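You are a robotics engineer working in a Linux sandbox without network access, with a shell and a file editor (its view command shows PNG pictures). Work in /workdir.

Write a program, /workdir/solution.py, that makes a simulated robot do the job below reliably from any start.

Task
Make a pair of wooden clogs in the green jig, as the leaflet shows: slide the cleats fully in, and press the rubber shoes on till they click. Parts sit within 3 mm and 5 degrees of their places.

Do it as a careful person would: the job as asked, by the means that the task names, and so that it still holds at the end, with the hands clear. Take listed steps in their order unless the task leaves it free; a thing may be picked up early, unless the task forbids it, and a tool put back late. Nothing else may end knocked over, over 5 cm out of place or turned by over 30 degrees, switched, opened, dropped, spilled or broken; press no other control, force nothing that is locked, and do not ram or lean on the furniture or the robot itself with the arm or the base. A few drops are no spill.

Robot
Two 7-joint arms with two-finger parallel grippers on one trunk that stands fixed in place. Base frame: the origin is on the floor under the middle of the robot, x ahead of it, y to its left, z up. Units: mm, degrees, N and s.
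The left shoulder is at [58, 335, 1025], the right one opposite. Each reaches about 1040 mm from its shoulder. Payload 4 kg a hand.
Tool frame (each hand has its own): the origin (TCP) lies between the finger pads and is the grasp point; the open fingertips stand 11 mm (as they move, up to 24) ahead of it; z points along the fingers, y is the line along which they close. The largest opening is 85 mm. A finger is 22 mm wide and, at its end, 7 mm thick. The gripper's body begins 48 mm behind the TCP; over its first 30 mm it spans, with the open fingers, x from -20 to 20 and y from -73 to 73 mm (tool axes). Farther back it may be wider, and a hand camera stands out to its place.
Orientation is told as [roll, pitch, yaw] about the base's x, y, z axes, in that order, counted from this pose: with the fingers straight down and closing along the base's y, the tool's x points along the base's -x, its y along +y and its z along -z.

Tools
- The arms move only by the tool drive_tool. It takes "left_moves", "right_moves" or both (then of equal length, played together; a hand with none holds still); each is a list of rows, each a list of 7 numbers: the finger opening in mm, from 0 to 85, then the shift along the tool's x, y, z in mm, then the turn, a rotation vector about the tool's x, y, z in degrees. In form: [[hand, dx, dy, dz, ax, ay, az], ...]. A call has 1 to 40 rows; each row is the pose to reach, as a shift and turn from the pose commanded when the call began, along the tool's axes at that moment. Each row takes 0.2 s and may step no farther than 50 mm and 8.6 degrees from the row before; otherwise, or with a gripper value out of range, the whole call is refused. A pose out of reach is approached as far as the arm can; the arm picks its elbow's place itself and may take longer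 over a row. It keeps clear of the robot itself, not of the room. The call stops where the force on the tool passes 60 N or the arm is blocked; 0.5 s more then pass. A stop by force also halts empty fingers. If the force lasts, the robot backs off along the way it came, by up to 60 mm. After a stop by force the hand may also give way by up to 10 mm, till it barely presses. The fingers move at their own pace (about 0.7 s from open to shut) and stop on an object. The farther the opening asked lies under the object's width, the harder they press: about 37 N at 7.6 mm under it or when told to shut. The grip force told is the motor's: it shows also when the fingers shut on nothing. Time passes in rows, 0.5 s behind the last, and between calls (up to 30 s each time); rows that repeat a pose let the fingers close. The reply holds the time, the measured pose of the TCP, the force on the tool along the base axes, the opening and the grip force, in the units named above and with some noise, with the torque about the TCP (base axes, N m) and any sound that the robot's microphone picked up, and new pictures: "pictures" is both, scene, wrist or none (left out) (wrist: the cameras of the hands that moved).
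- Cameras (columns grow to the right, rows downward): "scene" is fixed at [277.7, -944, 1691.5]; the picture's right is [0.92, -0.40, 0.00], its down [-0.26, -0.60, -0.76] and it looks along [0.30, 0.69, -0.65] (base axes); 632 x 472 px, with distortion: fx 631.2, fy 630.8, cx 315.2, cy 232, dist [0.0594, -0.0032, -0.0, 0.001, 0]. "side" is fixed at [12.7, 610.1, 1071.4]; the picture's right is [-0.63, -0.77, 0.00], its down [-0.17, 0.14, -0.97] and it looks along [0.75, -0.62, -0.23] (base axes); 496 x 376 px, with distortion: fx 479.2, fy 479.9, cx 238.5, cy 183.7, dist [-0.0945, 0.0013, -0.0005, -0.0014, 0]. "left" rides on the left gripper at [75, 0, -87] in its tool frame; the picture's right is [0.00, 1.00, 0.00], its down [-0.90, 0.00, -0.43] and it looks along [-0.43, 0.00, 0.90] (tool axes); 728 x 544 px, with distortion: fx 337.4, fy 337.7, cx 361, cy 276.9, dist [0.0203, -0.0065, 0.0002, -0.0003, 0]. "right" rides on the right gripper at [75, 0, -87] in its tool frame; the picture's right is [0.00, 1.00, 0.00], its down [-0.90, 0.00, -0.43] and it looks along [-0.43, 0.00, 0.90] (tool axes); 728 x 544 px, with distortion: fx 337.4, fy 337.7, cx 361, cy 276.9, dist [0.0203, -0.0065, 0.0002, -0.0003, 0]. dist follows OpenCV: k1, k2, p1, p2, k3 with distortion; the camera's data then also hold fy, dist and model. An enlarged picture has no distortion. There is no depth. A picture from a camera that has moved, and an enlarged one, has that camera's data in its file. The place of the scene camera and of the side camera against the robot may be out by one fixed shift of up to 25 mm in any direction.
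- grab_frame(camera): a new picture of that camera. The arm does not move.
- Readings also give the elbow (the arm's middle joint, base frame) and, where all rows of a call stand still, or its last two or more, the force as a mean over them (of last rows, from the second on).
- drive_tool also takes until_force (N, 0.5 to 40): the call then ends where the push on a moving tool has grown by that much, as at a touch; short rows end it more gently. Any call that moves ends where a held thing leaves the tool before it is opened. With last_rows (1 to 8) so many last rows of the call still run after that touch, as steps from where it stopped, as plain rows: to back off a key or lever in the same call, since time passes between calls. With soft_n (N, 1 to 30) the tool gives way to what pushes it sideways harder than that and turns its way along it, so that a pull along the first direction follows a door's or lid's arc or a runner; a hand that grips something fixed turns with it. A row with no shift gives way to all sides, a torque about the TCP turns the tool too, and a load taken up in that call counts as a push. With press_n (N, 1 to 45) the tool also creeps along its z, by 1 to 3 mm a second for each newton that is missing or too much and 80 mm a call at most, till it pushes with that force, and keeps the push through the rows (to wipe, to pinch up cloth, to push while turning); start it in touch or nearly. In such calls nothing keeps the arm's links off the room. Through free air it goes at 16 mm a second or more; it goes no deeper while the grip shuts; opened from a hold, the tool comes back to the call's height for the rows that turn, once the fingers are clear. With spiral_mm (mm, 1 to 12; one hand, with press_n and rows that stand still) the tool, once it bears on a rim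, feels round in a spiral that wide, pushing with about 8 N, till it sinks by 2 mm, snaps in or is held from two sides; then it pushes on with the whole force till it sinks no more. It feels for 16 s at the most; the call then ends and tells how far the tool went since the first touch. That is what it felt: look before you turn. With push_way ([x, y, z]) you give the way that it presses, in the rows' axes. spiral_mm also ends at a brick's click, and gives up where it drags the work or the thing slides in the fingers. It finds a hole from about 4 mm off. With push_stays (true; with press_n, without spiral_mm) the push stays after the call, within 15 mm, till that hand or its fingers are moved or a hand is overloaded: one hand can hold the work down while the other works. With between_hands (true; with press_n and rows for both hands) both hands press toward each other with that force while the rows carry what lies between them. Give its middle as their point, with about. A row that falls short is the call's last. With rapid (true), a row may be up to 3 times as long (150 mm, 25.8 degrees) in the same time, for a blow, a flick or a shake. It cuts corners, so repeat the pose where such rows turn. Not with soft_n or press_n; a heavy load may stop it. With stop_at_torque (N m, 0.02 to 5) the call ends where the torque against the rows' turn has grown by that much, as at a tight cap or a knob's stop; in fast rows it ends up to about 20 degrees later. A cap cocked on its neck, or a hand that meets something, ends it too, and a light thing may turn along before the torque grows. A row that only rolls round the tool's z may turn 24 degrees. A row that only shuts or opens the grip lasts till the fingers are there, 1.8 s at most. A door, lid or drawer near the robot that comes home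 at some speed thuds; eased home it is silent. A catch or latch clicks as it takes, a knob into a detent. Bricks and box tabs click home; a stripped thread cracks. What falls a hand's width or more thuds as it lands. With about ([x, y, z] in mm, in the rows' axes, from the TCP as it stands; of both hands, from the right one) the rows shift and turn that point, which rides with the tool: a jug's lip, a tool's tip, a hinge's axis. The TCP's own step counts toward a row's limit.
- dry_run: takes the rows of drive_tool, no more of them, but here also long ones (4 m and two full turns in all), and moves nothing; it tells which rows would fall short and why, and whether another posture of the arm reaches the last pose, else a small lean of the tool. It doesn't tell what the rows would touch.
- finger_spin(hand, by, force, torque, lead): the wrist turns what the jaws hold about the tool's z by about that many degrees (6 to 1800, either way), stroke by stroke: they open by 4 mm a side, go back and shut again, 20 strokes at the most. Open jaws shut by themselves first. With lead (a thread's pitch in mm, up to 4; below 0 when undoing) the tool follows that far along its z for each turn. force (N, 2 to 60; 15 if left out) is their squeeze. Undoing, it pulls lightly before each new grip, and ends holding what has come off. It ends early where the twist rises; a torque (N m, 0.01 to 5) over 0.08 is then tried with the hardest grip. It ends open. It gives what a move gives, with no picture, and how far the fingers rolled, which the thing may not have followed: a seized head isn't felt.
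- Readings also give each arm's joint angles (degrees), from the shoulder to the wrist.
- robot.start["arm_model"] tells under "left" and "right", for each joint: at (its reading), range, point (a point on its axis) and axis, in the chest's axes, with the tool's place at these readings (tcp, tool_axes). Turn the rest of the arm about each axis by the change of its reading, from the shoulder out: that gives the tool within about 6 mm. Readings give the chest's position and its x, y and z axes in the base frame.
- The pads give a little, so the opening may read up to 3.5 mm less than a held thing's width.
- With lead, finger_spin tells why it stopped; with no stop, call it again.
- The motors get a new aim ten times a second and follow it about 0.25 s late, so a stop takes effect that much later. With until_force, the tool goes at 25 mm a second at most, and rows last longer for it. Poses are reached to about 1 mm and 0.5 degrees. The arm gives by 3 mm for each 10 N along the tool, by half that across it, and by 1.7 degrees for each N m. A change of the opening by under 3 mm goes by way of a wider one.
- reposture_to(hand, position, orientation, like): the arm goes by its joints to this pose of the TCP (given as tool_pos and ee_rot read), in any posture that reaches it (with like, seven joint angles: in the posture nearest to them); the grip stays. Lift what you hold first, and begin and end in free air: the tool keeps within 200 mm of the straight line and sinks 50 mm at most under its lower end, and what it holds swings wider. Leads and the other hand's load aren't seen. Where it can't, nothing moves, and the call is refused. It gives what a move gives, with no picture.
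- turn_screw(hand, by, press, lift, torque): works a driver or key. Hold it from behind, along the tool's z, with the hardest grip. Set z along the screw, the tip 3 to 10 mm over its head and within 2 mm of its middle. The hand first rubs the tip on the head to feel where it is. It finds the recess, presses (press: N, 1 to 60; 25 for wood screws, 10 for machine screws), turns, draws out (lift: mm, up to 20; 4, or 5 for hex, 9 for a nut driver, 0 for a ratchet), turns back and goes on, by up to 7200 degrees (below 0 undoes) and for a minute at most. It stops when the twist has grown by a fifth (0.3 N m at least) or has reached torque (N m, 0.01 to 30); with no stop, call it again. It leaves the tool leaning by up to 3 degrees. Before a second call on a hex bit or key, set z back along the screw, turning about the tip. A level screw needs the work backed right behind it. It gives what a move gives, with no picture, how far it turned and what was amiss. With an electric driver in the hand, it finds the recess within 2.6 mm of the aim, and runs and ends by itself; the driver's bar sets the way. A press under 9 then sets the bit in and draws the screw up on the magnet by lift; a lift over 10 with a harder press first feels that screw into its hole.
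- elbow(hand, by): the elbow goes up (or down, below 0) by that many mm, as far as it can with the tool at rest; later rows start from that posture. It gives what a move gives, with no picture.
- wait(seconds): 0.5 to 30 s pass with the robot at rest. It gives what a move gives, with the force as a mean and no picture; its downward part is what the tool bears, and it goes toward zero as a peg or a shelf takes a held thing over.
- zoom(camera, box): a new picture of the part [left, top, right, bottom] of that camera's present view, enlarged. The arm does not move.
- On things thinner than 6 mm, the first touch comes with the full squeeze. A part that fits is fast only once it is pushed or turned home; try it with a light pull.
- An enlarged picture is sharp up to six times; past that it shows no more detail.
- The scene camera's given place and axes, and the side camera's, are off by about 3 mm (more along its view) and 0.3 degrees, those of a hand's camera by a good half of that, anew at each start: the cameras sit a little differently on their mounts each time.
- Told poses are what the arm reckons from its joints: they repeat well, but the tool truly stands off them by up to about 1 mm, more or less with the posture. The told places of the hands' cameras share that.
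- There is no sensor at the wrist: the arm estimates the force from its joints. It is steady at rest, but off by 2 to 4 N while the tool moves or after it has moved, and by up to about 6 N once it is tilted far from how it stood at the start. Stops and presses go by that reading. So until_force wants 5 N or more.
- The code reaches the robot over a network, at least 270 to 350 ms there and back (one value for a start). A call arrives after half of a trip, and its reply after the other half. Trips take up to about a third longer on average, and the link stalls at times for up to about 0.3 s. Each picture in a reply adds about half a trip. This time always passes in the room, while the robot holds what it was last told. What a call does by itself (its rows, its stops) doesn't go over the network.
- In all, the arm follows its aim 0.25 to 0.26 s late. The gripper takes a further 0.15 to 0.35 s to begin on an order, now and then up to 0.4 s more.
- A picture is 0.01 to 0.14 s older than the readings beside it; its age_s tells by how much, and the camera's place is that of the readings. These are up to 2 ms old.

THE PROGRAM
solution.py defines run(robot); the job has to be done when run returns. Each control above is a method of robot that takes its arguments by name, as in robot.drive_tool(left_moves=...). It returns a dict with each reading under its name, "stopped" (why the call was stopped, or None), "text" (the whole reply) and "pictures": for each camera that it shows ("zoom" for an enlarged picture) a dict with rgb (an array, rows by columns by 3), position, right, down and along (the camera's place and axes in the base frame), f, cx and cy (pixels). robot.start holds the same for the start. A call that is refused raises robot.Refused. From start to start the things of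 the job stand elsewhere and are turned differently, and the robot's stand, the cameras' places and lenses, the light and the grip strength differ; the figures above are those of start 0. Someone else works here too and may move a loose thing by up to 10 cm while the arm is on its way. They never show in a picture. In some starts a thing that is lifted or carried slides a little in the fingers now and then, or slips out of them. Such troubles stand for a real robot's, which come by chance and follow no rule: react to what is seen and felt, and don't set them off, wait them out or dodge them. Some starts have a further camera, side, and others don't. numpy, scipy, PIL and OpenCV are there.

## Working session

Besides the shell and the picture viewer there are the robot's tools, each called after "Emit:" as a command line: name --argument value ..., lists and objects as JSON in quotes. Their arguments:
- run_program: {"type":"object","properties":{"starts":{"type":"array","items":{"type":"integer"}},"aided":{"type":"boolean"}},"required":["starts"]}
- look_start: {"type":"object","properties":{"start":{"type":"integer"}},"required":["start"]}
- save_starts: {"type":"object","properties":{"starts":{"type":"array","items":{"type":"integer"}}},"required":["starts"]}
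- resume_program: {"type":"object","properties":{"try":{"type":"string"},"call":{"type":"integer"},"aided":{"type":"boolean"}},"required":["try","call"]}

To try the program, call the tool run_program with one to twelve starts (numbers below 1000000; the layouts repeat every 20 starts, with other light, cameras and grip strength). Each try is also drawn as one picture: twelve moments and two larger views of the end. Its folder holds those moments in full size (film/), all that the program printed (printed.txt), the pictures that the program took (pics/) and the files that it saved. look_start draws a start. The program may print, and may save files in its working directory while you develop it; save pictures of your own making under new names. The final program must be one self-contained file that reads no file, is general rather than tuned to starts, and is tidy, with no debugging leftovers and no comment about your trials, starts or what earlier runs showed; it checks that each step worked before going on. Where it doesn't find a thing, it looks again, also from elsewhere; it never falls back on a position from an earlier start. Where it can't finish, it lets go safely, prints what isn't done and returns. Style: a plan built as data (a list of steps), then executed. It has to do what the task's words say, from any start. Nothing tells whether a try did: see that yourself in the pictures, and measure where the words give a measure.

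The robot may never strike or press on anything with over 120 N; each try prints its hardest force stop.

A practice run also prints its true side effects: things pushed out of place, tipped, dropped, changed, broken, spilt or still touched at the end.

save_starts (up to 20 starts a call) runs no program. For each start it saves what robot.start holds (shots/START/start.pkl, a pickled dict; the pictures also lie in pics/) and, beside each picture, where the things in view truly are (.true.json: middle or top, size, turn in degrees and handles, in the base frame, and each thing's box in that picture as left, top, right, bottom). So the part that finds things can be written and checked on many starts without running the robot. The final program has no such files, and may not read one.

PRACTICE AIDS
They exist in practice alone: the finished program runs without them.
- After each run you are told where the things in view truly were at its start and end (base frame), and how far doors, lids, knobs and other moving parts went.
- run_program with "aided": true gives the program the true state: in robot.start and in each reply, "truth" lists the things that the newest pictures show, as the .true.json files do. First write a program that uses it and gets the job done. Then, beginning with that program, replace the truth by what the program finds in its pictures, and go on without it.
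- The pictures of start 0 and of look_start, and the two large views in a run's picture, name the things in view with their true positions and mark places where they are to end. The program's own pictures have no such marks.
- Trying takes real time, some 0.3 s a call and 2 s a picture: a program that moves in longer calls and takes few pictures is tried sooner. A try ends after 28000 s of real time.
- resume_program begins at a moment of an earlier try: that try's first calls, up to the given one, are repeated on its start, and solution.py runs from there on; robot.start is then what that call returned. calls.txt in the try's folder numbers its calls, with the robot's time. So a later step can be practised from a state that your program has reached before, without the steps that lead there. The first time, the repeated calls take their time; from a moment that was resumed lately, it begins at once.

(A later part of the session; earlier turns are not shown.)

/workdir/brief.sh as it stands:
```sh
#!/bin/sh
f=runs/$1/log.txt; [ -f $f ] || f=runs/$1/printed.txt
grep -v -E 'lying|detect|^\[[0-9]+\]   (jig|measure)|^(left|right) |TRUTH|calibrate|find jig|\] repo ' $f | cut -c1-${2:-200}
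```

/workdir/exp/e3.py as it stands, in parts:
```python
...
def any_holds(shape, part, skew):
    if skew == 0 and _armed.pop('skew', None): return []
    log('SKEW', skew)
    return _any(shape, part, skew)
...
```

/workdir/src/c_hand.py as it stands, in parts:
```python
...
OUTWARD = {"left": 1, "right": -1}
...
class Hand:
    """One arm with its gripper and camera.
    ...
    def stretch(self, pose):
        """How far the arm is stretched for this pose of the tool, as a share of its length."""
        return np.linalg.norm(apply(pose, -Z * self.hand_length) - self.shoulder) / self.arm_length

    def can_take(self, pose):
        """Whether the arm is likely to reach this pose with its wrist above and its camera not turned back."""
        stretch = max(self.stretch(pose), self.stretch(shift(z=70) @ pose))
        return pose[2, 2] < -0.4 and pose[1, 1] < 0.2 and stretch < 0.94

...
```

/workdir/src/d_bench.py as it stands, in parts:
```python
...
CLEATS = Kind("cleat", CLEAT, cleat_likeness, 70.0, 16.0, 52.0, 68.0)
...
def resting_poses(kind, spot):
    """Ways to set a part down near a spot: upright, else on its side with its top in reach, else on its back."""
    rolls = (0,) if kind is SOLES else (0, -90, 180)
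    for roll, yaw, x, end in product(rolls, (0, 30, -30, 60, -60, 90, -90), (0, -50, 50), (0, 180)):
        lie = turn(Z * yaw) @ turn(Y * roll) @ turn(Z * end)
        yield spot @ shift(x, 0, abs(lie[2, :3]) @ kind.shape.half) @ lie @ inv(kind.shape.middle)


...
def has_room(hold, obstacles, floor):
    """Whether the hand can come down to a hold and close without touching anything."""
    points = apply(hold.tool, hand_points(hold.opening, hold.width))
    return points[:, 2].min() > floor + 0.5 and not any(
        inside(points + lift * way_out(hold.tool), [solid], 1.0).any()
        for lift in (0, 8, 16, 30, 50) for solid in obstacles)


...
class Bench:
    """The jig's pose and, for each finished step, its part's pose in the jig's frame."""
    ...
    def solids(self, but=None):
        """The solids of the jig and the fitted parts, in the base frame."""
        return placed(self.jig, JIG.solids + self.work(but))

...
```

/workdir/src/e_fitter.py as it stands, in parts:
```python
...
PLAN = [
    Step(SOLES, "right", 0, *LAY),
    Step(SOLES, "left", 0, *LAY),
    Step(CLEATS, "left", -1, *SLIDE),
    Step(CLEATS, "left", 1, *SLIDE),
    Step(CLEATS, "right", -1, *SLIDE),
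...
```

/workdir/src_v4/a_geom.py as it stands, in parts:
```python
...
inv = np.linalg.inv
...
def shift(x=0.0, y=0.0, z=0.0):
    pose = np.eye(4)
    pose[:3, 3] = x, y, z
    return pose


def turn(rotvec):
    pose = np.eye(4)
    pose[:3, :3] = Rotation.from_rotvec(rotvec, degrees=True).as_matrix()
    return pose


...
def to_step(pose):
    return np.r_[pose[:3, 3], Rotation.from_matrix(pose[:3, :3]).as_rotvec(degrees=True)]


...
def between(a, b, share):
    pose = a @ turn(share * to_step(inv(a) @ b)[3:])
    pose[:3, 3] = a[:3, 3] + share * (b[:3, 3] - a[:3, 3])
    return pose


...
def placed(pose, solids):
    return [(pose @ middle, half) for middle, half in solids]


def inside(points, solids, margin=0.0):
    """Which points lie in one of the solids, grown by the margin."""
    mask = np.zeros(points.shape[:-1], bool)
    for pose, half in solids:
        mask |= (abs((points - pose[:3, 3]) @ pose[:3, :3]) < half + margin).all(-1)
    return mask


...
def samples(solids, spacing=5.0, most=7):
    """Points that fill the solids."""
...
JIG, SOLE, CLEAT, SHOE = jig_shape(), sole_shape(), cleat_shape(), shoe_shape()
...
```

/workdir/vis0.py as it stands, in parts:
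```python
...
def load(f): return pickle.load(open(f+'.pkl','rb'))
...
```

View /workdir/runs/039_start126/film.png

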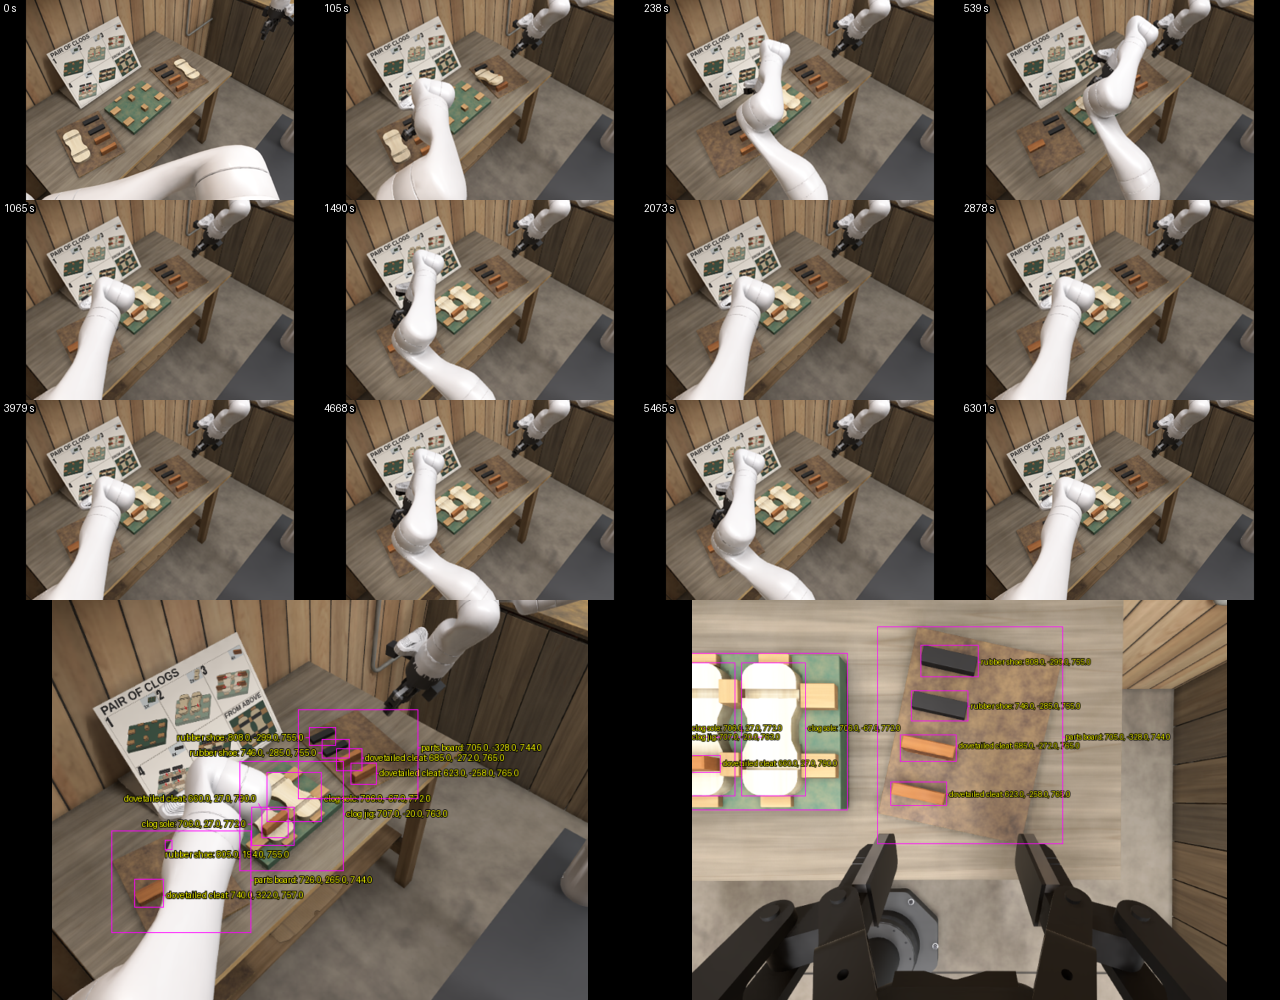

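View /workdir/runs/039_start127/film.png

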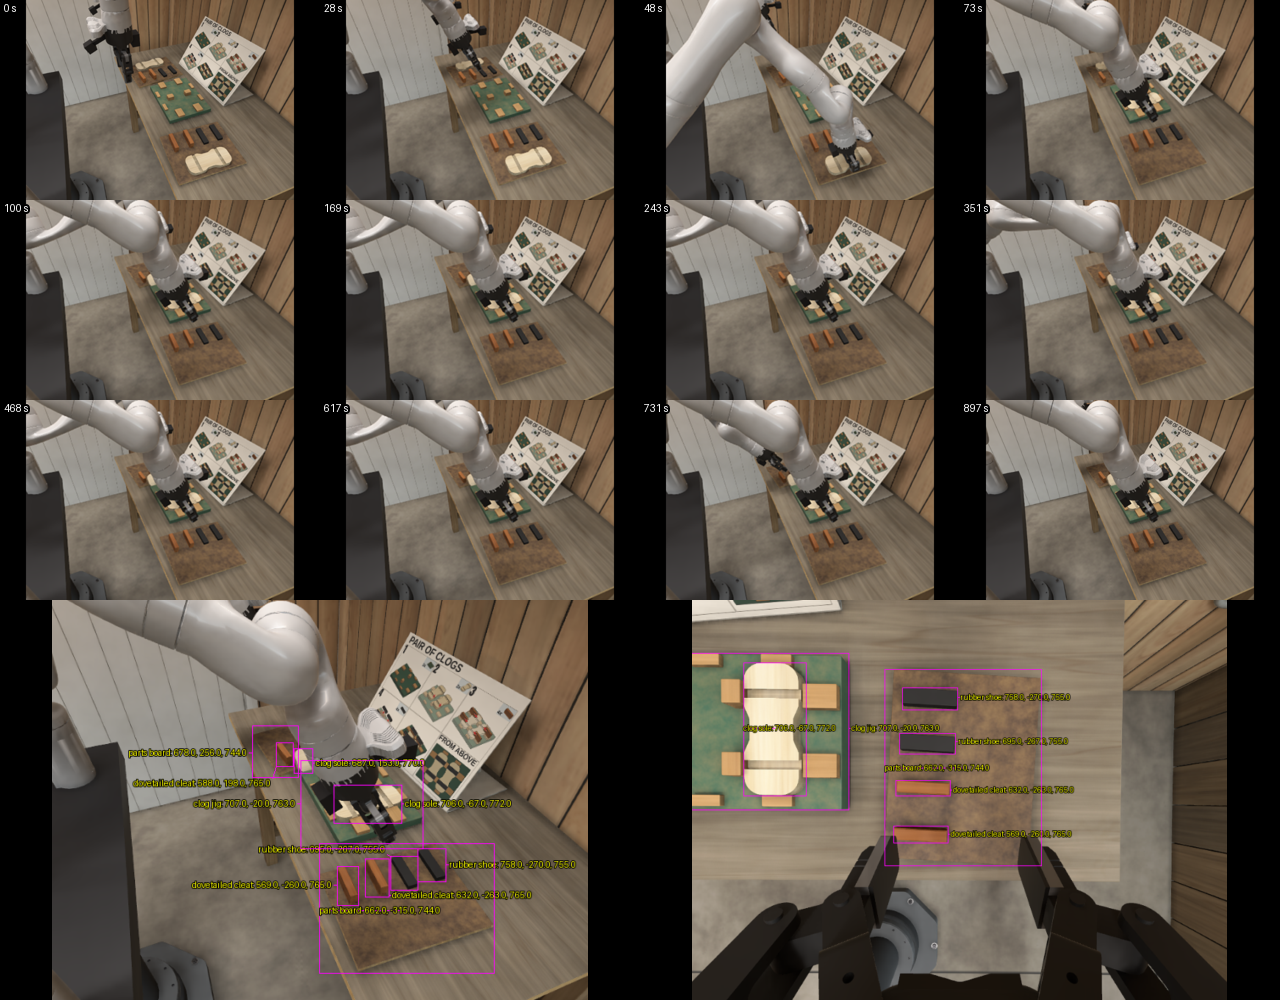

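```bash
cd /workdir && ls runs/039_start127 | grep -v pkl | head -40; cat t19.py; cat mont.py; cat src/a_geom.py
```

```text
calls.txt
film
film.png
log.txt
pics
printed.txt
solution.py
trace.txt
v015_01_det.jpg
v017_02_det.jpg
v019_03_det.jpg
v023_04_observe.jpg
v032_05_check.jpg
v034_06_det.jpg
v036_07_det.jpg
v038_08_det.jpg
v050_09_survey.jpg
v050_10_survey.jpg
v050_11_survey.jpg
v056_12_close.jpg
v056_13_close.jpg
v056_14_close.jpg
v063_15_survey.jpg
v063_16_survey.jpg
v063_17_survey.jpg
v069_18_close.jpg
v069_19_close.jpg
v069_20_close.jpg
v077_21_survey.jpg
v077_22_survey.jpg
v077_23_survey.jpg
v083_24_close.jpg
v083_25_close.jpg
v083_26_close.jpg
v091_27_survey.jpg
v091_28_survey.jpg
v091_29_survey.jpg
v097_30_close.jpg
v097_31_close.jpg
v097_32_close.jpg
from dev import *
import time
vs=views('030_start2011'); V=[vs[k] for k in (494,496,498)]
st=pickle.load(open('runs/030_start2011/s476.pkl','rb'))
b=Bench(); b.jig=V[0].d['jig']; b.fitted={PLAN[i]:p for i,p in V[0].d['fitted'].items()}
J=b.jig; solids=b.solids()
p=find_lying(V,SHOE,shoe_likeness,np.array([765,-197,J[2,3]]),53,solids,1)[0]
print(to_step(p))
class R: start={**st['start'],'right_tool_pos':[0,0,0],'right_ee_rot':[0,0,0],'right_wrist_force':[0,0,0],'right_grip_width':85,'right_joint angles':[0]*7}
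h=Hand(R,'right')
floor=min(samples(placed(p,SHOE.solids))[:,2].min(),b.over_table(BOARD_TOP))
H=any_holds(SHOE,p,12)+any_holds(SHOE,p,-12); print(len(H))
for o in H:
    ct=h.can_take(o.tool); rm=has_room(o,placed(o.part,SHOE.solids)+solids,floor)
    if rm and ct: print(o.width,o.opening,'z',o.tool[:3,2],'y',o.tool[:3,1],'can',ct,round(h.stretch(o.tool),3),round(h.stretch(shift(z=70)@o.tool),3),'room',rm)
import sys
from PIL import Image
out=sys.argv[1]; n=int(sys.argv[2]); fs=sys.argv[3:]
ims=[Image.open(f).convert('RGB') for f in fs]
w=min(i.width for i in ims)
w=min(w,1800//n)
ims=[i.resize((w,round(i.height*w/i.width)),Image.LANCZOS) for i in ims]
h=max(i.height for i in ims)
W=Image.new('RGB',(n*w,((len(ims)+n-1)//n)*h))
for k,i in enumerate(ims): W.paste(i,((k%n)*w,(k//n)*h))
W.save(out)
"""Assembles a pair of clogs in the green jig: soles in, cleats slid home, rubber shoes pressed on.

Everything is located by fitting 3-D edge models to the pictures of the hand cameras. The hands
work with the camera on the far side and lean toward the robot, so that a held part and its place
show in one picture. Poses are 4x4 matrices; units are mm, degrees and N.
"""
from collections import namedtuple
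from contextlib import suppress
from functools import lru_cache
from itertools import product

import cv2
import numpy as np
from scipy.spatial.transform import Rotation

X, Y, Z = np.eye(3)
inv = np.linalg.inv


# ---------------------------------------------------------------- poses

def shift(x=0.0, y=0.0, z=0.0):
    pose = np.eye(4)
    pose[:3, 3] = x, y, z
    return pose


def turn(rotvec):
    pose = np.eye(4)
    pose[:3, :3] = Rotation.from_rotvec(rotvec, degrees=True).as_matrix()
    return pose


def from_step(step):
    """The pose for a shift and a rotation vector."""
    return shift(*step[:3]) @ turn(step[3:])


def to_step(pose):
    return np.r_[pose[:3, 3], Rotation.from_matrix(pose[:3, :3]).as_rotvec(degrees=True)]


def apply(pose, points):
    return np.asarray(points, float) @ pose[:3, :3].T + pose[:3, 3]


def level(pose):
    """The pose with its tilt taken out."""
    return shift(*pose[:3, 3]) @ turn(Z * np.degrees(np.arctan2(pose[1, 0], pose[0, 0])))


def tilt(pose):
    return np.degrees(np.arccos(np.clip(pose[2, 2], -1, 1)))


def frame(origin, y, z):
    """The pose with this y axis whose z axis comes nearest to the given way."""
    pose = shift(*origin)
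    x = unit(np.cross(y, z))
    pose[:3, :3] = np.c_[x, y, np.cross(x, y)]
    return pose


def at_height(pose, z):
    return shift(z=z - pose[2, 3]) @ pose


def gap(a, b):
    """The distance and the angle between two poses."""
    step = to_step(inv(a) @ b)
    return np.linalg.norm(step[:3]), np.linalg.norm(step[3:])


def between(a, b, share):
    pose = a @ turn(share * to_step(inv(a) @ b)[3:])
    pose[:3, 3] = a[:3, 3] + share * (b[:3, 3] - a[:3, 3])
    return pose


def around(pose, *choices):
    """The poses for every mix of the choices along and about its six axes, the nearest first."""
    return [pose @ from_step(step) for step in sorted(product(*choices), key=np.linalg.norm)]


def unit(vectors):
    return vectors / np.maximum(np.linalg.norm(vectors, axis=-1, keepdims=True), 1e-9)


def dot(a, b):
    return (a * b).sum(-1)


# ---------------------------------------------------------------- shapes

def box(x0, x1, y0, y1, z0, z1):
    """A solid, as its pose and half sizes."""
    low, high = np.array([x0, y0, z0], float), np.array([x1, y1, z1], float)
    return shift(*(low + high) / 2), abs(high - low) / 2


def placed(pose, solids):
    return [(pose @ middle, half) for middle, half in solids]


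def inside(points, solids, margin=0.0):
    """Which points lie in one of the solids, grown by the margin."""
    mask = np.zeros(points.shape[:-1], bool)
    for pose, half in solids:
        mask |= (abs((points - pose[:3, 3]) @ pose[:3, :3]) < half + margin).all(-1)
    return mask


def grid(*steps):
    return np.stack(np.meshgrid(*steps, indexing="ij"), -1)


def samples(solids, spacing=5.0, most=7):
    """Points that fill the solids."""
    points = []
    for pose, half in solids:
        counts = np.minimum(np.ceil(2 * half / spacing).astype(int) + 1, most)
        points.append(apply(pose, grid(*map(np.linspace, -half, half, counts)).reshape(-1, 3)))
    return np.concatenate(points)


def rectangle(x0, x1, y0, y1):
    (x0, x1), (y0, y1) = sorted((x0, x1)), sorted((y0, y1))
    return [(x0, y0), (x1, y0), (x1, y1), (x0, y1)]


def rim(outline, z, upper=90, lower=0, faint=False):
    """The edges of a counter-clockwise outline, between faces whose normals rise by these angles."""
    edges = []
    for a, b in zip(outline, [*outline[1:], outline[0]]):
        out = unit(np.array([b[1] - a[1], a[0] - b[0], 0.0]))
        normals = [out * np.cos(rise) + Z * np.sin(rise) for rise in np.radians([upper, lower])]
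        edges.append((np.r_[a, z], np.r_[b, z], *normals, faint))
    return edges


def corners(x, y, z0, z1):
    """The upright edges of a block with these half sizes."""
    return [(np.array([i * x, j * y, z0]), np.array([i * x, j * y, z1]), i * X, j * Y, False)
            for i, j in product((-1, 1), repeat=2)]


class Shape:
    """Points along the edges of a thing, the solids that it is made of, and the box round them all."""

    def __init__(self, edges, solids, spacing=2.5):
        rows = []
        for a, b, first, second, faint in edges:
            length = np.linalg.norm(b - a)
            inset = min(0.5, 2.0 / length)
            for k in np.linspace(inset, 1 - inset, max(1, round(length / spacing) - 1)):
                rows.append((a + k * (b - a), (b - a) / length, first, second, faint))
        self.points, self.ways, self.first, self.second, self.faint = map(np.array, zip(*rows))
        self.solids = solids
        filling = samples(solids) if solids else self.points
        self.middle, self.half = box(*np.c_[filling.min(0), filling.max(0)].ravel())


# The jig's frame lies on the table under its middle; x runs along the soles, y along the cleats.
PLATE_TOP, RUNWAY_TOP, END_STOP_TOP, CENTRE_STOP_TOP = 24.0, 34.0, 32.0, 46.0
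NEST_Y, GROOVE_X = 47.6, 46.0
# A part's frame lies under its middle; the fingers close along its y.
SOLE_HEIGHT, GROOVE_FLOOR, CLEAT_HEIGHT, SHOE_HEIGHT, SHOE_DEPTH = 16.0, 10.0, 32.0, 13.0, 7.8
BOARD_TOP = 9.0


def jig_shape():
    blocks = [(-104.9, 104.9, -129.9, 129.9, 0, PLATE_TOP)]
    for i in (-1, 1):
        x = i * GROOVE_X
        blocks.append((x - 14.85, x + 14.85, -11.85, 11.85, PLATE_TOP, CENTRE_STOP_TOP))
        for j in (-1, 1):
            y = j * NEST_Y
            blocks.append((x - 15.85, x + 15.85, j * 83.4, j * 128.0, PLATE_TOP, RUNWAY_TOP))
            blocks.append((i * 85.9, i * 100.8, y - 19.85, y + 19.85, PLATE_TOP, END_STOP_TOP))
    edges = [edge for block in blocks for edge in rim(rectangle(*block[:4]), block[5])]
    return Shape(edges, [box(*block) for block in blocks], spacing=4.0)


def sole_shape():
    arc = [(62.1 + 23 * np.cos(a), 12.1 + 23 * np.sin(a)) for a in np.radians(range(0, 91, 15))]
    end = [(51.9, -35.1), *[(x, -y) for x, y in arc[::-1]], *arc, (51.9, 35.1)]
    half = [(40.1, -35.1), (40.1, 35.1), (30, 35.1), (13.3, 27.85), (-13.3, 27.85), (-30, 35.1)]
    outlines = [end, [(-x, -y) for x, y in end], half + [(-x, -y) for x, y in half]]
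    pieces = [(24, 40.1, 35, SOLE_HEIGHT), (40.1, 51.9, 35, GROOVE_FLOOR),
              (51.9, 69, 35, SOLE_HEIGHT), (69, 78, 29, SOLE_HEIGHT), (78, 85, 20, SOLE_HEIGHT)]
    solids = [box(-40.1, 40.1, -27.8, 27.8, 0, SOLE_HEIGHT)]
    solids += [box(i * x0, i * x1, -y, y, 0, z) for x0, x1, y, z in pieces for i in (-1, 1)]
    return Shape([edge for outline in outlines for edge in rim(outline, SOLE_HEIGHT)], solids)


def cleat_shape():
    edges = (rim(rectangle(-8, 8, -35, 35), CLEAT_HEIGHT - 1.5, 45, 0)
             + rim(rectangle(-6.5, 6.5, -33.5, 33.5), CLEAT_HEIGHT, 90, 45, faint=True)
             + rim(rectangle(-8, 8, -35, 35), 6.5, 0, -90, faint=True)[1::2]
             + rim(rectangle(-7.8, 7.8, -33, 33), 0.3, 0, -90)[1::2]
             + corners(8, 35, 7.5, CLEAT_HEIGHT - 1.5))
    return Shape(edges, [box(-8, 8, -35, 35, 0, CLEAT_HEIGHT)], spacing=2.0)


def shoe_shape():
    outline = rectangle(-10.55, 10.55, -37.65, 37.65)
    hollow = rim(rectangle(-8.5, 8.5, -35.5, 35.5), 0.0, 180, 180, faint=True)
    edges = rim(outline, SHOE_HEIGHT) + rim(outline, 0.2, 0, -90) + corners(10.6, 37.7, 0, SHOE_HEIGHT) + hollow
    return Shape(edges, [box(-11, 11, -38, 38, 0, SHOE_HEIGHT)], spacing=2.0)


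JIG, SOLE, CLEAT, SHOE = jig_shape(), sole_shape(), cleat_shape(), shoe_shape()


# ---------------------------------------------------------------- the gripper, in the tool frame

FULLY_OPEN = 85.0
CAMERA_MOUNT = np.array([[0, -0.9029, -0.4299, 75.0], [1, 0, 0, 0],
                         [0, -0.4299, 0.9029, -87.0], [0, 0, 0, 1]])


def fingertip(opening):
    """How far the fingertips stand ahead of the TCP: they swing forward as they close."""
    sine = 0.643 - (FULLY_OPEN - opening) / 114.3
    return 11.0 + 57.15 * (np.sqrt(1 - sine * sine) - 0.766)


def link(a, b, width, thickness):
    """A bar between two points (y, z) of the fingers' plane."""
    (y0, z0), (y1, z1) = a, b
    pose = shift(0, (y0 + y1) / 2, (z0 + z1) / 2) @ turn(X * np.degrees(np.arctan2(y0 - y1, z1 - z0)))
    return pose, np.array([width, thickness, np.hypot(y1 - y0, z1 - z0) + thickness]) / 2


def gripper_solids(opening):
    inner, tip = opening / 2, fingertip(opening)
    finger = [box(-11, 11, inner, inner + 7.5, tip - 38, tip),
              box(-8, 8, inner + 7, inner + 14, tip - 45, tip - 12),
              link((inner + 8, tip - 44), (inner + 25, tip - 50), 17, 12),
              link((inner + 7, tip - 45), (12.7, -78), 39, 12),
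              link((inner + 25, tip - 50), (inner * 0.6 + 38, -88), 27, 12)]
    return finger + placed(turn(Z * 180), finger) + [box(-37, 37, -22, 22, -140, -61)]


@lru_cache
def hand_points(opening, width):
    """Points that fill the gripper, camera and wrist, as the fingers close from an opening to a width."""
    behind = [box(-37, 37, -37, 37, -140, -78), box(30, 105, -25, 25, -200, -72), box(-45, 45, -45, 45, -310, -140)]
    return samples(gripper_solids(opening) + gripper_solids(width + 3) + behind)


def pads_shape():
    """The edges of the open finger pads that the hand camera sees."""
    inner, tip = FULLY_OPEN / 2, fingertip(FULLY_OPEN)
    edges = []
    for j in (-1, 1):
        lines = [((-6, inner, tip), (6, inner, tip), -j * Y, Z),
                 ((-11, inner, tip - 32), (-11, inner, tip - 6), -j * Y, -X),
                 ((9.6, inner - 0.5, tip - 1.5), (9.6, inner + 8, tip - 1.5), X, Z)]
        edges += [(np.multiply(a, (1, j, 1)), np.multiply(b, (1, j, 1)), *normals, False)
                  for a, b, *normals in lines]
    return Shape(edges, [], spacing=0.7)


PADS = pads_shape()
```

```bash
cd /workdir && cd runs/039_start127 && python3 ../../mont.py /tmp/m.png 3 v050_09* v050_10* v050_11* v056_12* v056_13* v056_14* && cd ../.. && cat dev.py && cat src/z_debug.py
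```

```text
import pickle,json,os,sys,glob
from PIL import Image
for f in sorted(glob.glob('/workdir/src/[a-y]_*.py')): exec(compile(open(f).read(),f,'exec'))
np.set_printoptions(precision=2,suppress=True,linewidth=200)
def draw(view,items,scale=2):
    im=cv2.resize(view.image.astype(np.uint8),None,fx=scale,fy=scale,interpolation=cv2.INTER_CUBIC)
    for shape,pose,*rest in items:
        P,uv,n=view.edge_points(shape,pose,*rest)
        if not len(uv): continue
        off,found=view.nearest_edges(uv,n,1.5)
        for u,ok in zip(uv,found&(abs(off)<.8)): cv2.circle(im,tuple(((u+.5)*scale-.5).round().astype(int)),1,(0,0,255) if ok else (255,0,0),-1)
    return im
def views(run):
    cs=sorted(glob.glob(f'/workdir/runs/{run}/c[0-9]*.pkl')); ps=[p for p in sorted(glob.glob(f'/workdir/runs/{run}/pics/*.png')) if not os.path.basename(p).startswith('000')]
    out={}
    for c,p in zip(cs,ps):
        d=pickle.load(open(c,'rb'))
        pic=dict(rgb=np.array(Image.open(p).convert('RGB')),f=d['focal'][0],fy=d['focal'][1],cx=d['centre'][0],cy=d['centre'][1],dist=d['dist'])
        v=View(pic,d['camera'],d['gripper'],d.get('cast') if 'cast' in d else None if d.get('table') is None or int(os.path.basename(c)[1:-4])<14 else hue(d['table'])); v.d=d; out[int(os.path.basename(c)[1:-4])]=v
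    return out

def log(*a): print('   .',*a) if os.environ.get('V') else None
def show(*a): pass


import pickle
from PIL import Image
np.set_printoptions(precision=2, suppress=True, linewidth=200)
_n = [0, 0]
_log = []
def log(*a):
    if not _log: _log.append(open('log.txt', 'w'))
    print(f'[{_n[1]}]', *a, flush=True, file=_log[0])
def show(view, items, name, scale=2):
    im = cv2.resize(view.image.astype(np.uint8), None, fx=scale, fy=scale, interpolation=cv2.INTER_CUBIC)
    for shape, pose, *rest in items:
        P, uv, n = view.edge_points(shape, pose, *rest)
        if not len(P): continue
        off, found = view.nearest_edges(uv, n, 1.5)
        for u, ok in zip(uv, found & (abs(off) < .8)):
            cv2.circle(im, tuple(((u + .5) * scale - .5).round().astype(int)), 1, (0, 0, 255) if ok else (255, 0, 0), -1)
    _n[0] += 1
    Image.fromarray(im).save(f'v{_n[1]:03d}_{_n[0]:02d}_{name}.jpg', quality=88)
class Spy:
    def __init__(s, robot): s.Refused = robot.Refused; s.r = robot; s.start = robot.start; s.f = open('trace.txt', 'w'); s.truth = None
    def __getattr__(s, name):
        def call(**k):
            _n[1] += 1
            try: r = getattr(s.r, name)(**k)
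            except s.Refused as e:
                log('REFUSED', name, e); raise
            if r.get('truth'):
                odd = [(t['name'].split()[-1], t['centre'], t['yaw'], t['tilt']) for t in r['truth'] if t['name'].split()[-1] in ('sole', 'cleat', 'shoe')]
                if name == 'zoom' and odd != s.truth: log('TRUTH', odd); s.truth = odd
            if name == 'dry_run' and 'every row' not in r['text']: log('dry', r['text'][:300])
            if name == 'reposture_to': log('repo', r['text'].replace(chr(10), ' | ')[:200], r['time_s'])
            if name == 'drive_tool':
                h = 'left' if 'left_moves' in k else 'right'
                extra = [l for l in r['text'].split('\n') if not l.startswith(('left_', 'right_', 'chest', 'time_s', 'truth')) and 'joints allow' not in l]
                print(_n[1], r['time_s'], h, len(k[h + '_moves']), r[h + '_tool_pos'], r[h + '_ee_rot'], 'F', r[h + '_wrist_force'], 'M', r[h + '_moment'], r[h + '_grip_width'], r[h + '_finger_force'], r[h + '_joint angles'], extra, file=s.f, flush=True)
                if extra and not all('as much as was asked' in e for e in extra): log('NOTE', extra)
            return r
        return call
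_look = Hand.look
def look(self, enlarged=False):
    v = _look(self, enlarged)
    pickle.dump(dict(camera=v.camera, gripper=v.gripper, pose=self.pose, opening=self.opening, side=self.side, focal=v.focal, centre=v.centre, dist=v.distortion, cast=self.cast, load=self.load,
                     jig=_fitters[0].bench.jig, fitted={PLAN.index(s): p for s, p in _fitters[0].bench.fitted.items()}), open(f'c{_n[1]:03d}.pkl', 'wb'))
    return v
Hand.look = look
RESUME = None
_do, _prepare, _fitters = Fitter.do, prepare, []
def do(self, step):
    if step in self.bench.fitted: return
    log('=====', describe(step))
    pickle.dump(dict(jig=self.bench.jig, hands={f.hand.side: {k: getattr(f.hand, k) for k in ('cast', 'mount', 'aim', 'grip')} for f in _fitters},
                     fitters={f.hand.side: dict(source=f.source, spare=f.spare, posture=f.posture) for f in _fitters},
                     fitted={PLAN.index(s): p for s, p in self.bench.fitted.items()}, start={k: _start[0][k] for k in ('arm_model', 'chest axes', 'chest position')}), open(f's{_n[1]:03d}.pkl', 'wb'))
    if RESUME and RESUME.pop('trouble', None):
        def fetch(step):
            del self.fetch
            raise Trouble('resumed')
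        self.fetch = fetch
    _do(self, step)
def prepare(fitters):
    _fitters.extend(fitters)
    if not RESUME: return _prepare(fitters)
    for f in fitters:
        f.bench.jig, f.bench.fitted = RESUME['jig'], {PLAN[i]: p for i, p in RESUME['fitted'].items()}
        vars(f.hand).update(RESUME['hands'][f.hand.side]); vars(f).update(RESUME['fitters'][f.hand.side])
Fitter.do = do
_run = run
_start = []
def run(robot):
    spy = Spy(robot)
    if RESUME:
        spy.start = {**RESUME['start'], **spy.start}; _n[1] = RESUME['call']
    _start.append(spy.start)
    _run(spy)
```

View /tmp/m.png

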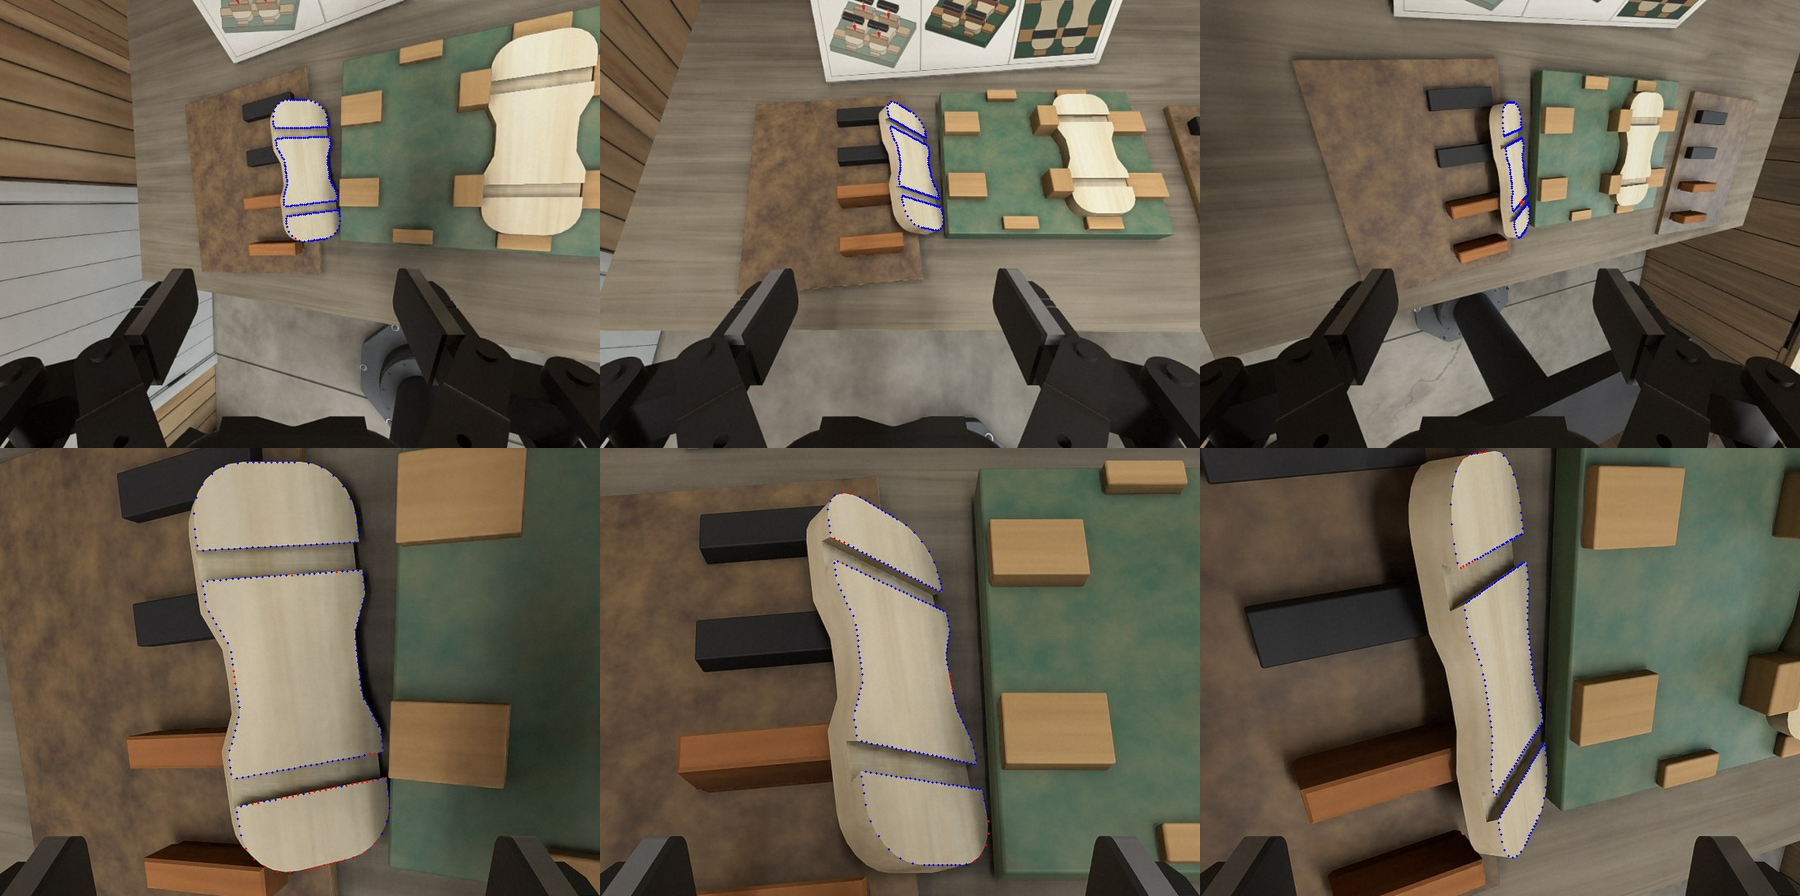

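```bash
cd /workdir && ./brief.sh 039_start126 250 | grep -E "^\[(15[0-9]|17[0-9]|19[0-9])\]" | head -30; ls runs/039_start126/s*.pkl runs/039_start127/s*.pkl; grep -c dry_run runs/039_start126/calls.txt; grep TRUTH runs/039_start127/log.txt | head -3;  grep TRUTH runs/039_start126/log.txt | sed -n 8,12p
```

```text
[151] retrieve [734.1  321.36 756.73  -0.15 -89.03  -0.18] 89 0 floor 747.7
[151] set right 446 holds
[152] plan pick z [-0.02  0.26 -0.97] y [ 1.   -0.   -0.02] width 32.0 45.0 put z [ 0.06  0.25 -0.97] top [-0.97  0.24  0.  ] [754.75 317.94 756.08]
[155] take 31.8 32.0 [ 0.26  0.19 -0.16 -0.06 -0.   -0.17] lean 15
[158] set down [ 0.98  0.24 -0.06  0.   -0.19 -0.22] [-0.1 -1.3  1. ]
[175] retrieve [ 754.77  318.31  757.38 -120.55   14.37  119.6 ] 90 0 floor 747.9
[175] set right 250 holds
[176] plan pick z [ 0.25 -0.06 -0.97] y [-0.24 -0.97 -0.  ] width 70.0 83.0 put z [ 0.24 -0.06 -0.97] top [-0.97  0.24  0.  ] [754.75 317.94 756.08]
[179] take 69.9 70.0 [-0.12 -0.05 -0.08  0.12 -0.   -0.11] lean 15
[199] retrieve [ 755.57  317.96  757.23 -120.37   14.45  119.79] 90 0 floor 747.7
[199] set right 244 holds
runs/039_start126/s014.pkl
runs/039_start126/s055.pkl
runs/039_start126/s074.pkl
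runs/039_start126/s127.pkl
runs/039_start127/s014.pkl
runs/039_start127/s033.pkl
69
[52] TRUTH [('sole', [687.0, 153.0, 770.0], -82.0, 44), ('cleat', [588.0, 198.0, 765.0], -85.0, 0), ('cleat', [650.0, 205.0, 765.0], -85.0, 0), ('sole', [706.0, -67.0, 772.0], -90.0, 0), ('cleat', [569.0, -260.0, 765.0], -93.0, 0), ('cleat', [632.0, -263.0, 765.0], -93.0, 0), ('shoe', [713.0, 209.0, 755.0], -85.0, 0), ('shoe', [776.0, 215.0, 755.0], -85.0, 0), ('shoe', [695.0, -267.0, 755.0], -93.0, 0), ('shoe', [758.0, -270.0, 755.0], -93.0, 0)]
[290] TRUTH [('sole', [706.0, 27.0, 772.0], -90.0, 0), ('cleat', [739.0, 322.0, 757.0], -104.0, 90), ('cleat', [660.0, 27.0, 790.0], -90.0, 0), ('sole', [706.0, -67.0, 772.0], -90.0, 0), ('cleat', [623.0, -258.0, 765.0], -102.0, 0), ('cleat', [685.0, -272.0, 765.0], -102.0, 0), ('shoe', [744.0, 209.0, 755.0], -104.0, 0), ('shoe', [805.0, 195.0, 755.0], -104.0, 0), ('shoe', [746.0, -285.0, 755.0], -102.0, 0), ('shoe', [808.0, -299.0, 755.0], -102.0, 0)]
[314] TRUTH [('sole', [706.0, 27.0, 772.0], -90.0, 0), ('cleat', [739.0, 323.0, 757.0], -103.0, 90), ('cleat', [660.0, 27.0, 790.0], -90.0, 0), ('sole', [706.0, -67.0, 772.0], -90.0, 0), ('cleat', [623.0, -258.0, 765.0], -102.0, 0), ('cleat', [685.0, -272.0, 765.0], -102.0, 0), ('shoe', [744.0, 209.0, 755.0], -104.0, 0), ('shoe', [805.0, 195.0, 755.0], -104.0, 0), ('shoe', [746.0, -285.0, 755.0], -102.0, 0), ('shoe', [808.0, -299.0, 755.0], -102.0, 0)]
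[338] TRUTH [('sole', [706.0, 27.0, 772.0], -90.0, 0), ('cleat', [739.0, 322.0, 757.0], -104.0, 90), ('cleat', [660.0, 27.0, 790.0], -90.0, 0), ('sole', [706.0, -67.0, 772.0], -90.0, 0), ('cleat', [623.0, -258.0, 765.0], -102.0, 0), ('cleat', [685.0, -272.0, 765.0], -102.0, 0), ('shoe', [744.0, 209.0, 755.0], -104.0, 0), ('shoe', [805.0, 195.0, 755.0], -104.0, 0), ('shoe', [746.0, -285.0, 755.0], -102.0, 0), ('shoe', [808.0, -299.0, 755.0], -102.0, 0)]
[362] TRUTH [('sole', [706.0, 27.0, 772.0], -90.0, 0), ('cleat', [739.0, 321.0, 757.0], -104.0, 90), ('cleat', [660.0, 27.0, 790.0], -90.0, 0), ('sole', [706.0, -67.0, 772.0], -90.0, 0), ('cleat', [623.0, -258.0, 765.0], -102.0, 0), ('cleat', [685.0, -272.0, 765.0], -102.0, 0), ('shoe', [744.0, 209.0, 755.0], -104.0, 0), ('shoe', [805.0, 195.0, 755.0], -104.0, 0), ('shoe', [746.0, -285.0, 755.0], -102.0, 0), ('shoe', [808.0, -299.0, 755.0], -102.0, 0)]
[386] TRUTH [('sole', [706.0, 27.0, 772.0], -90.0, 0), ('cleat', [739.0, 322.0, 757.0], -104.0, 90), ('cleat', [660.0, 27.0, 790.0], -90.0, 0), ('sole', [706.0, -67.0, 772.0], -90.0, 0), ('cleat', [623.0, -258.0, 765.0], -102.0, 0), ('cleat', [685.0, -272.0, 765.0], -102.0, 0), ('shoe', [744.0, 209.0, 755.0], -104.0, 0), ('shoe', [805.0, 195.0, 755.0], -104.0, 0), ('shoe', [746.0, -285.0, 755.0], -102.0, 0), ('shoe', [808.0, -299.0, 755.0], -102.0, 0)]
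```

```bash
cd /workdir && sed -n 150,300p src/b_vision.py
```

```text
def fit(views, shape, start, spread, solids=(), margin=1.5, reaches=(7, 5, 3, 2, 1.5)):
    """Moves a shape onto the edges in the views. spread is how far off the start may be, by axis."""
    pose, stiffness = start, 1 / np.array(spread, float) ** 2
    for reach in reaches:
        misfits = [view.misfit(shape, pose, reach, solids, margin) for view in views]
        slopes, offsets, found, lengthwise = map(np.concatenate, zip(*misfits))
        if len(found) < 6:
            return Fit(pose, 0.0, 0, 0)
        away, step = to_step(inv(start) @ pose), np.zeros(6)
        for scale in (0.6, 0.4, 0.25, 0.25):
            weighted = slopes.T * found / (1 + ((offsets - slopes @ step) / (scale * reach)) ** 2)
            step = np.linalg.solve(weighted @ slopes + np.diag(stiffness), weighted @ offsets - stiffness * away)
        pose = pose @ from_step(step)
    # The edges along y and the others count alike, however many there are of each.
    agree = found & (abs(offsets - slopes @ step) < 0.8)
    shares = [agree[group].mean() for group in (lengthwise, ~lengthwise) if group.sum() > 2]
    return Fit(pose, sum(shares) / 2, len(agree), 2 * agree.sum() - len(agree))


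def best_fit(view, shape, starts, spread, enough, **options):
    """The best fit from these starts; one that stays at the first start is believed more readily."""
    best, best_merit = None, -1.0
    for start in starts:
        found = fit([view], shape, start, spread, **options)
        merit = found.support * found.good(0) - 0.1 * (max(gap(found.pose, starts[0])) > 1.8)
        if merit > best_merit:
            best, best_merit = found, merit
        if best_merit >= enough:
            break
    return best


def coloured_points(views, likeness, centre, radius, solids):
    """The points over the table that have a kind's colour in every view that shows them."""
    steps = np.arange(-radius, radius, 3.0)
    points = grid(steps, steps, np.arange(2, 90, 3.0)).reshape(-1, 3) + centre
    alike = []
    for view in views:
        pixels = view.project(points)
        column, row = np.clip(pixels.round().astype(int), 0, view.size - 1).T
        alike.append(view.in_frame(pixels) & (likeness(view, cv2.blur(view.image, (3, 3))) > 0.5)[row, column])
    twice = np.sum(alike, axis=0) >= 2
    points, alike = points[twice], np.array(alike)[:, twice]
    shown = np.array([view.shows(points, solids) for view in views])
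    return points[((alike & shown).sum(0) >= 2) & (alike | ~shown).all(0)]


def rods(points, shape, most):
    """The middles and ways of the rods of a shape's size that take in the most points."""
    _, _, reach = sizes = np.sort(shape.half) + 1

    def settle(seed):
        members = np.linalg.norm(points - seed, axis=1) < reach
        for _ in range(3):
            middle = points[members].mean(0)
            offsets = points - middle
            way = np.linalg.eigh(offsets[members].T @ offsets[members])[1][:, 2]
            along = offsets @ way
            members = (abs(along) < reach) & (dot(offsets, offsets) - along ** 2 < sizes[:2] @ sizes[:2])
            if not members.any():
                break
        return middle, way, members

    for _ in range(most):
        if len(points) < 100:
            return
        middle, way, members = max(map(settle, points[::1 + len(points) // 120]), key=lambda rod: rod[2].sum())
        yield middle, way
        points = points[~members]


def find_lying(views, shape, likeness, centre, radius, solids, most, hints=()):
    """The poses of a shape near the centre, however it lies, from views of it from several sides.
    hints are further guesses at the first of them."""
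    length = np.eye(3)[shape.half.argmax()]
    scale = 1.6 if views[0].focal[0] > 500 else 1.0

    def weigh(middle):
        pose = fit(views, shape, middle @ inv(shape.middle), (8, 8, 8, 15, 15, 15), solids, -0.3,
                   scale * np.array([9, 7, 5, 4, 3, 2])).pose
        # The views differ a little among themselves, so each may move the shape a little before it judges.
        fits = [fit([view], shape, pose, (0.7, 0.7, 0.7, 1, 1, 1), solids, -0.3, (2 * scale, 1.5 * scale, 1.5))
                for view in views]
        count = sum(each.count for each in fits)
        return Fit(pose, sum(each.support * each.count for each in fits) / max(count, 1), count,
                   sum(each.evidence for each in fits))

    def best_roll(poses, rolls):
        return max((weigh(pose @ shape.middle @ turn(length * roll)) for pose, roll in product(poses, rolls)),
                   key=lambda each: each.evidence)

    found, taken = [], list(solids)
    for origin, way in rods(coloured_points(views, likeness, centre, radius, solids), shape, most):
        rough = best_roll([frame(origin, way, Z) @ turn(Z * 90 * length[0]) @ inv(shape.middle)], range(-90, 90, 30))
        best = best_roll([rough.pose, *hints], range(0, 360, 90))
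        hints = ()
        core = apply(best.pose @ shape.middle, np.outer((-0.6, 0, 0.6), length * shape.half))
        body = samples(placed(best.pose, shape.solids))
        rests = body[:, 2].min() < centre[2] + BOARD_TOP + 5 or inside(body, taken, 5).any()
        log('  lying', to_step(best.pose @ shape.middle)[:3], 'top', best.pose[:3, 2], round(best.support, 2), best.count, best.evidence, inside(core, taken).any(), rests)
        if best.good(0.68 if rests else 0.88, 120) and not inside(core, taken).any():
            found.append(best.pose)
            taken += placed(best.pose, shape.solids)
    return found


def ramp(value, low, high):
    return np.clip((value - low) / (high - low), 0, 1)


def jig_likeness(view, colours):
    light, red, yellow = view.tints(colours)
    return ramp(light, 0.4, 0.3) * ramp(red, -0.08, -0.14) * ramp(yellow, -0.06, -0.01)


def sole_likeness(view, colours):
    light, red, yellow = view.tints(colours)
    return ramp(light, 0.1, 0.3) * ramp(red, 0.12, 0.06) * ramp(yellow, 0.17, 0.11)


def cleat_likeness(view, colours):
    _, red, yellow = view.tints(colours)
    return ramp(red + yellow, 0.33, 0.45)


def shoe_likeness(view, colours):
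    light, red, yellow = view.tints(colours)
    return ramp(light, -0.15, -0.45) * ramp(red, -0.2, -0.13) * ramp(yellow, 0.05, -0.05)


def green_patches(view):
    """Where the jig would stand if one of the largest green patches were all of it, or most of it."""
    green = cv2.morphologyEx((jig_likeness(view, cv2.blur(view.image, (5, 5))) > 0.5).astype(np.uint8),
                             cv2.MORPH_OPEN, np.ones((5, 5), np.uint8))
    patches = cv2.findContours(green, cv2.RETR_EXTERNAL, cv2.CHAIN_APPROX_SIMPLE)[0]
    for patch, share in product(sorted(patches, key=cv2.contourArea, reverse=True)[:2], (1.0, 0.8, 0.64)):
        pixels = cv2.convexHull(patch)[:, 0]
        rays = np.c_[(pixels - view.centre) / view.focal, np.ones(len(pixels))] @ view.camera[:3, :3].T
        if len(rays) >= 4 and rays[:, 2].max() < -0.2:
            middle, sides, _ = cv2.minAreaRect((rays[:, :2] / -rays[:, 2:]).astype(np.float32))
            depth = np.sqrt(share * 4 * JIG.half[:2].prod() / np.prod(sides))
            yield view.eye + depth * np.r_[middle, -1] - Z * PLATE_TOP
```

```bash
cd /workdir && cat > t22.py <<'EOF'
from dev import *
import time
st=pickle.load(open('runs/039_start126/s127.pkl','rb'))
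b=Bench(); b.jig=st['jig']; b.fitted={PLAN[i]:p for i,p in st['fitted'].items()}
class R: start={**st['start'],**{f'{s}_{k}':v for s in OUTWARD for k,v in dict(tool_pos=[0,0,0],ee_rot=[0,0,0],wrist_force=[0,0,0],grip_width=85).items()},'left_joint angles':[0]*7,'right_joint angles':[0]*7}
h=Hand(R,'left')
print(h.shoulder,h.arm_length,h.hand_length)
spare=st['fitters']['left']['spare']; print(to_step(spare))
obst=b.solids()+placed(shift(744,209,749)@turn(Z*-14),SHOE.solids)+placed(shift(805,195,749)@turn(Z*-14),SHOE.solids)
part=spare@shift(0,0,8)@turn(Y*-90)@inv(CLEAT.middle)
H=[o for o in any_holds(CLEAT,part,0) if h.can_take(o.tool) and has_room(o,placed(o.part,CLEAT.solids)+obst,747.9)]
print(len(H))
for goal in resting_poses(CLEATS,spare):
    if goal[2,2]<0.9: break
    ins=inside(samples(placed(goal,CLEAT.solids),most=20),obst,8).any()
    A=[o for o in H if (goal@o.grip)[2,2]<-0.4]
    B=[o for o in A if (goal@o.grip)[1,1]<0.2]
    s=[max(h.stretch(goal@o.grip),h.stretch(shift(z=70)@goal@o.grip)) for o in B]
    C=[o for o in B if all(h.can_take(between(o.tool,goal@o.grip,k)) for k in (1,.5))]
    D=[o for o in C if has_room(o._replace(part=goal),obst,spare[2,3]+1)]
    print(to_step(goal)[[0,1,5]],ins,len(A),len(B),round(min(s),3) if s else None,len(C),len(D))
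EOF
python3 t22.py
```

```text
[  56.63  333.98 1024.8 ] 735.1071012987627 309.5000161550884
[739.2  321.71 748.08   0.     0.   -13.66]
218
[739.2  321.71 -13.66] False 68 68 1.154 0 0
[739.2  321.71 166.34] False 68 0 None 0 0
[690.62 333.52 -13.66] False 68 68 1.087 0 0
[690.62 333.52 166.34] False 68 0 None 0 0
[787.79 309.91 -13.66] False 68 68 1.221 0 0
[787.79 309.91 166.34] False 68 0 None 0 0
[739.2  321.71  16.34] False 68 68 1.15 0 0
[ 739.2   321.71 -163.66] False 68 0 None 0 0
[690.62 333.52  16.34] False 68 68 1.085 0 0
[ 690.62  333.52 -163.66] False 68 0 None 0 0
[787.79 309.91  16.34] False 68 68 1.215 0 0
[ 787.79  309.91 -163.66] False 68 0 None 0 0
[739.2  321.71 -43.66] False 68 68 1.11 0 0
[739.2  321.71 136.34] False 68 0 None 0 0
[690.62 333.52 -43.66] False 68 68 1.042 0 0
[690.62 333.52 136.34] False 68 0 None 0 0
[787.79 309.91 -43.66] False 68 68 1.177 0 0
[787.79 309.91 136.34] False 68 0 None 0 0
[739.2  321.71  46.34] False 68 68 1.099 0 0
[ 739.2   321.71 -133.66] False 68 0 None 0 0
[690.62 333.52  46.34] False 68 68 1.036 0 0
[ 690.62  333.52 -133.66] False 68 0 None 0 0
[787.79 309.91  46.34] False 68 68 1.162 0 0
[ 787.79  309.91 -133.66] False 68 0 None 0 0
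[739.2  321.71 -73.66] False 68 68 1.025 0 0
[739.2  321.71 106.34] False 68 0 None 0 0
[690.62 333.52 -73.66] False 68 68 0.957 0 0
[690.62 333.52 106.34] False 68 0 None 0 0
[787.79 309.91 -73.66] False 68 68 1.092 0 0
[787.79 309.91 106.34] False 68 0 None 0 0
[739.2  321.71  76.34] False 68 68 1.008 0 0
[ 739.2   321.71 -103.66] False 68 0 None 0 0
[690.62 333.52  76.34] False 68 68 0.948 0 0
[ 690.62  333.52 -103.66] False 68 0 None 0 0
[787.79 309.91  76.34] False 68 68 1.07 0 0
[ 787.79  309.91 -103.66] False 68 0 None 0 0
[ 739.2   321.71 -103.66] False 68 0 None 0 0
[739.2  321.71  76.34] False 68 68 1.008 0 0
[ 690.62  333.52 -103.66] False 68 0 None 0 0
[690.62 333.52  76.34] False 68 68 0.948 0 0
[ 787.79  309.91 -103.66] False 68 0 None 0 0
[787.79 309.91  76.34] False 68 68 1.07 0 0
```

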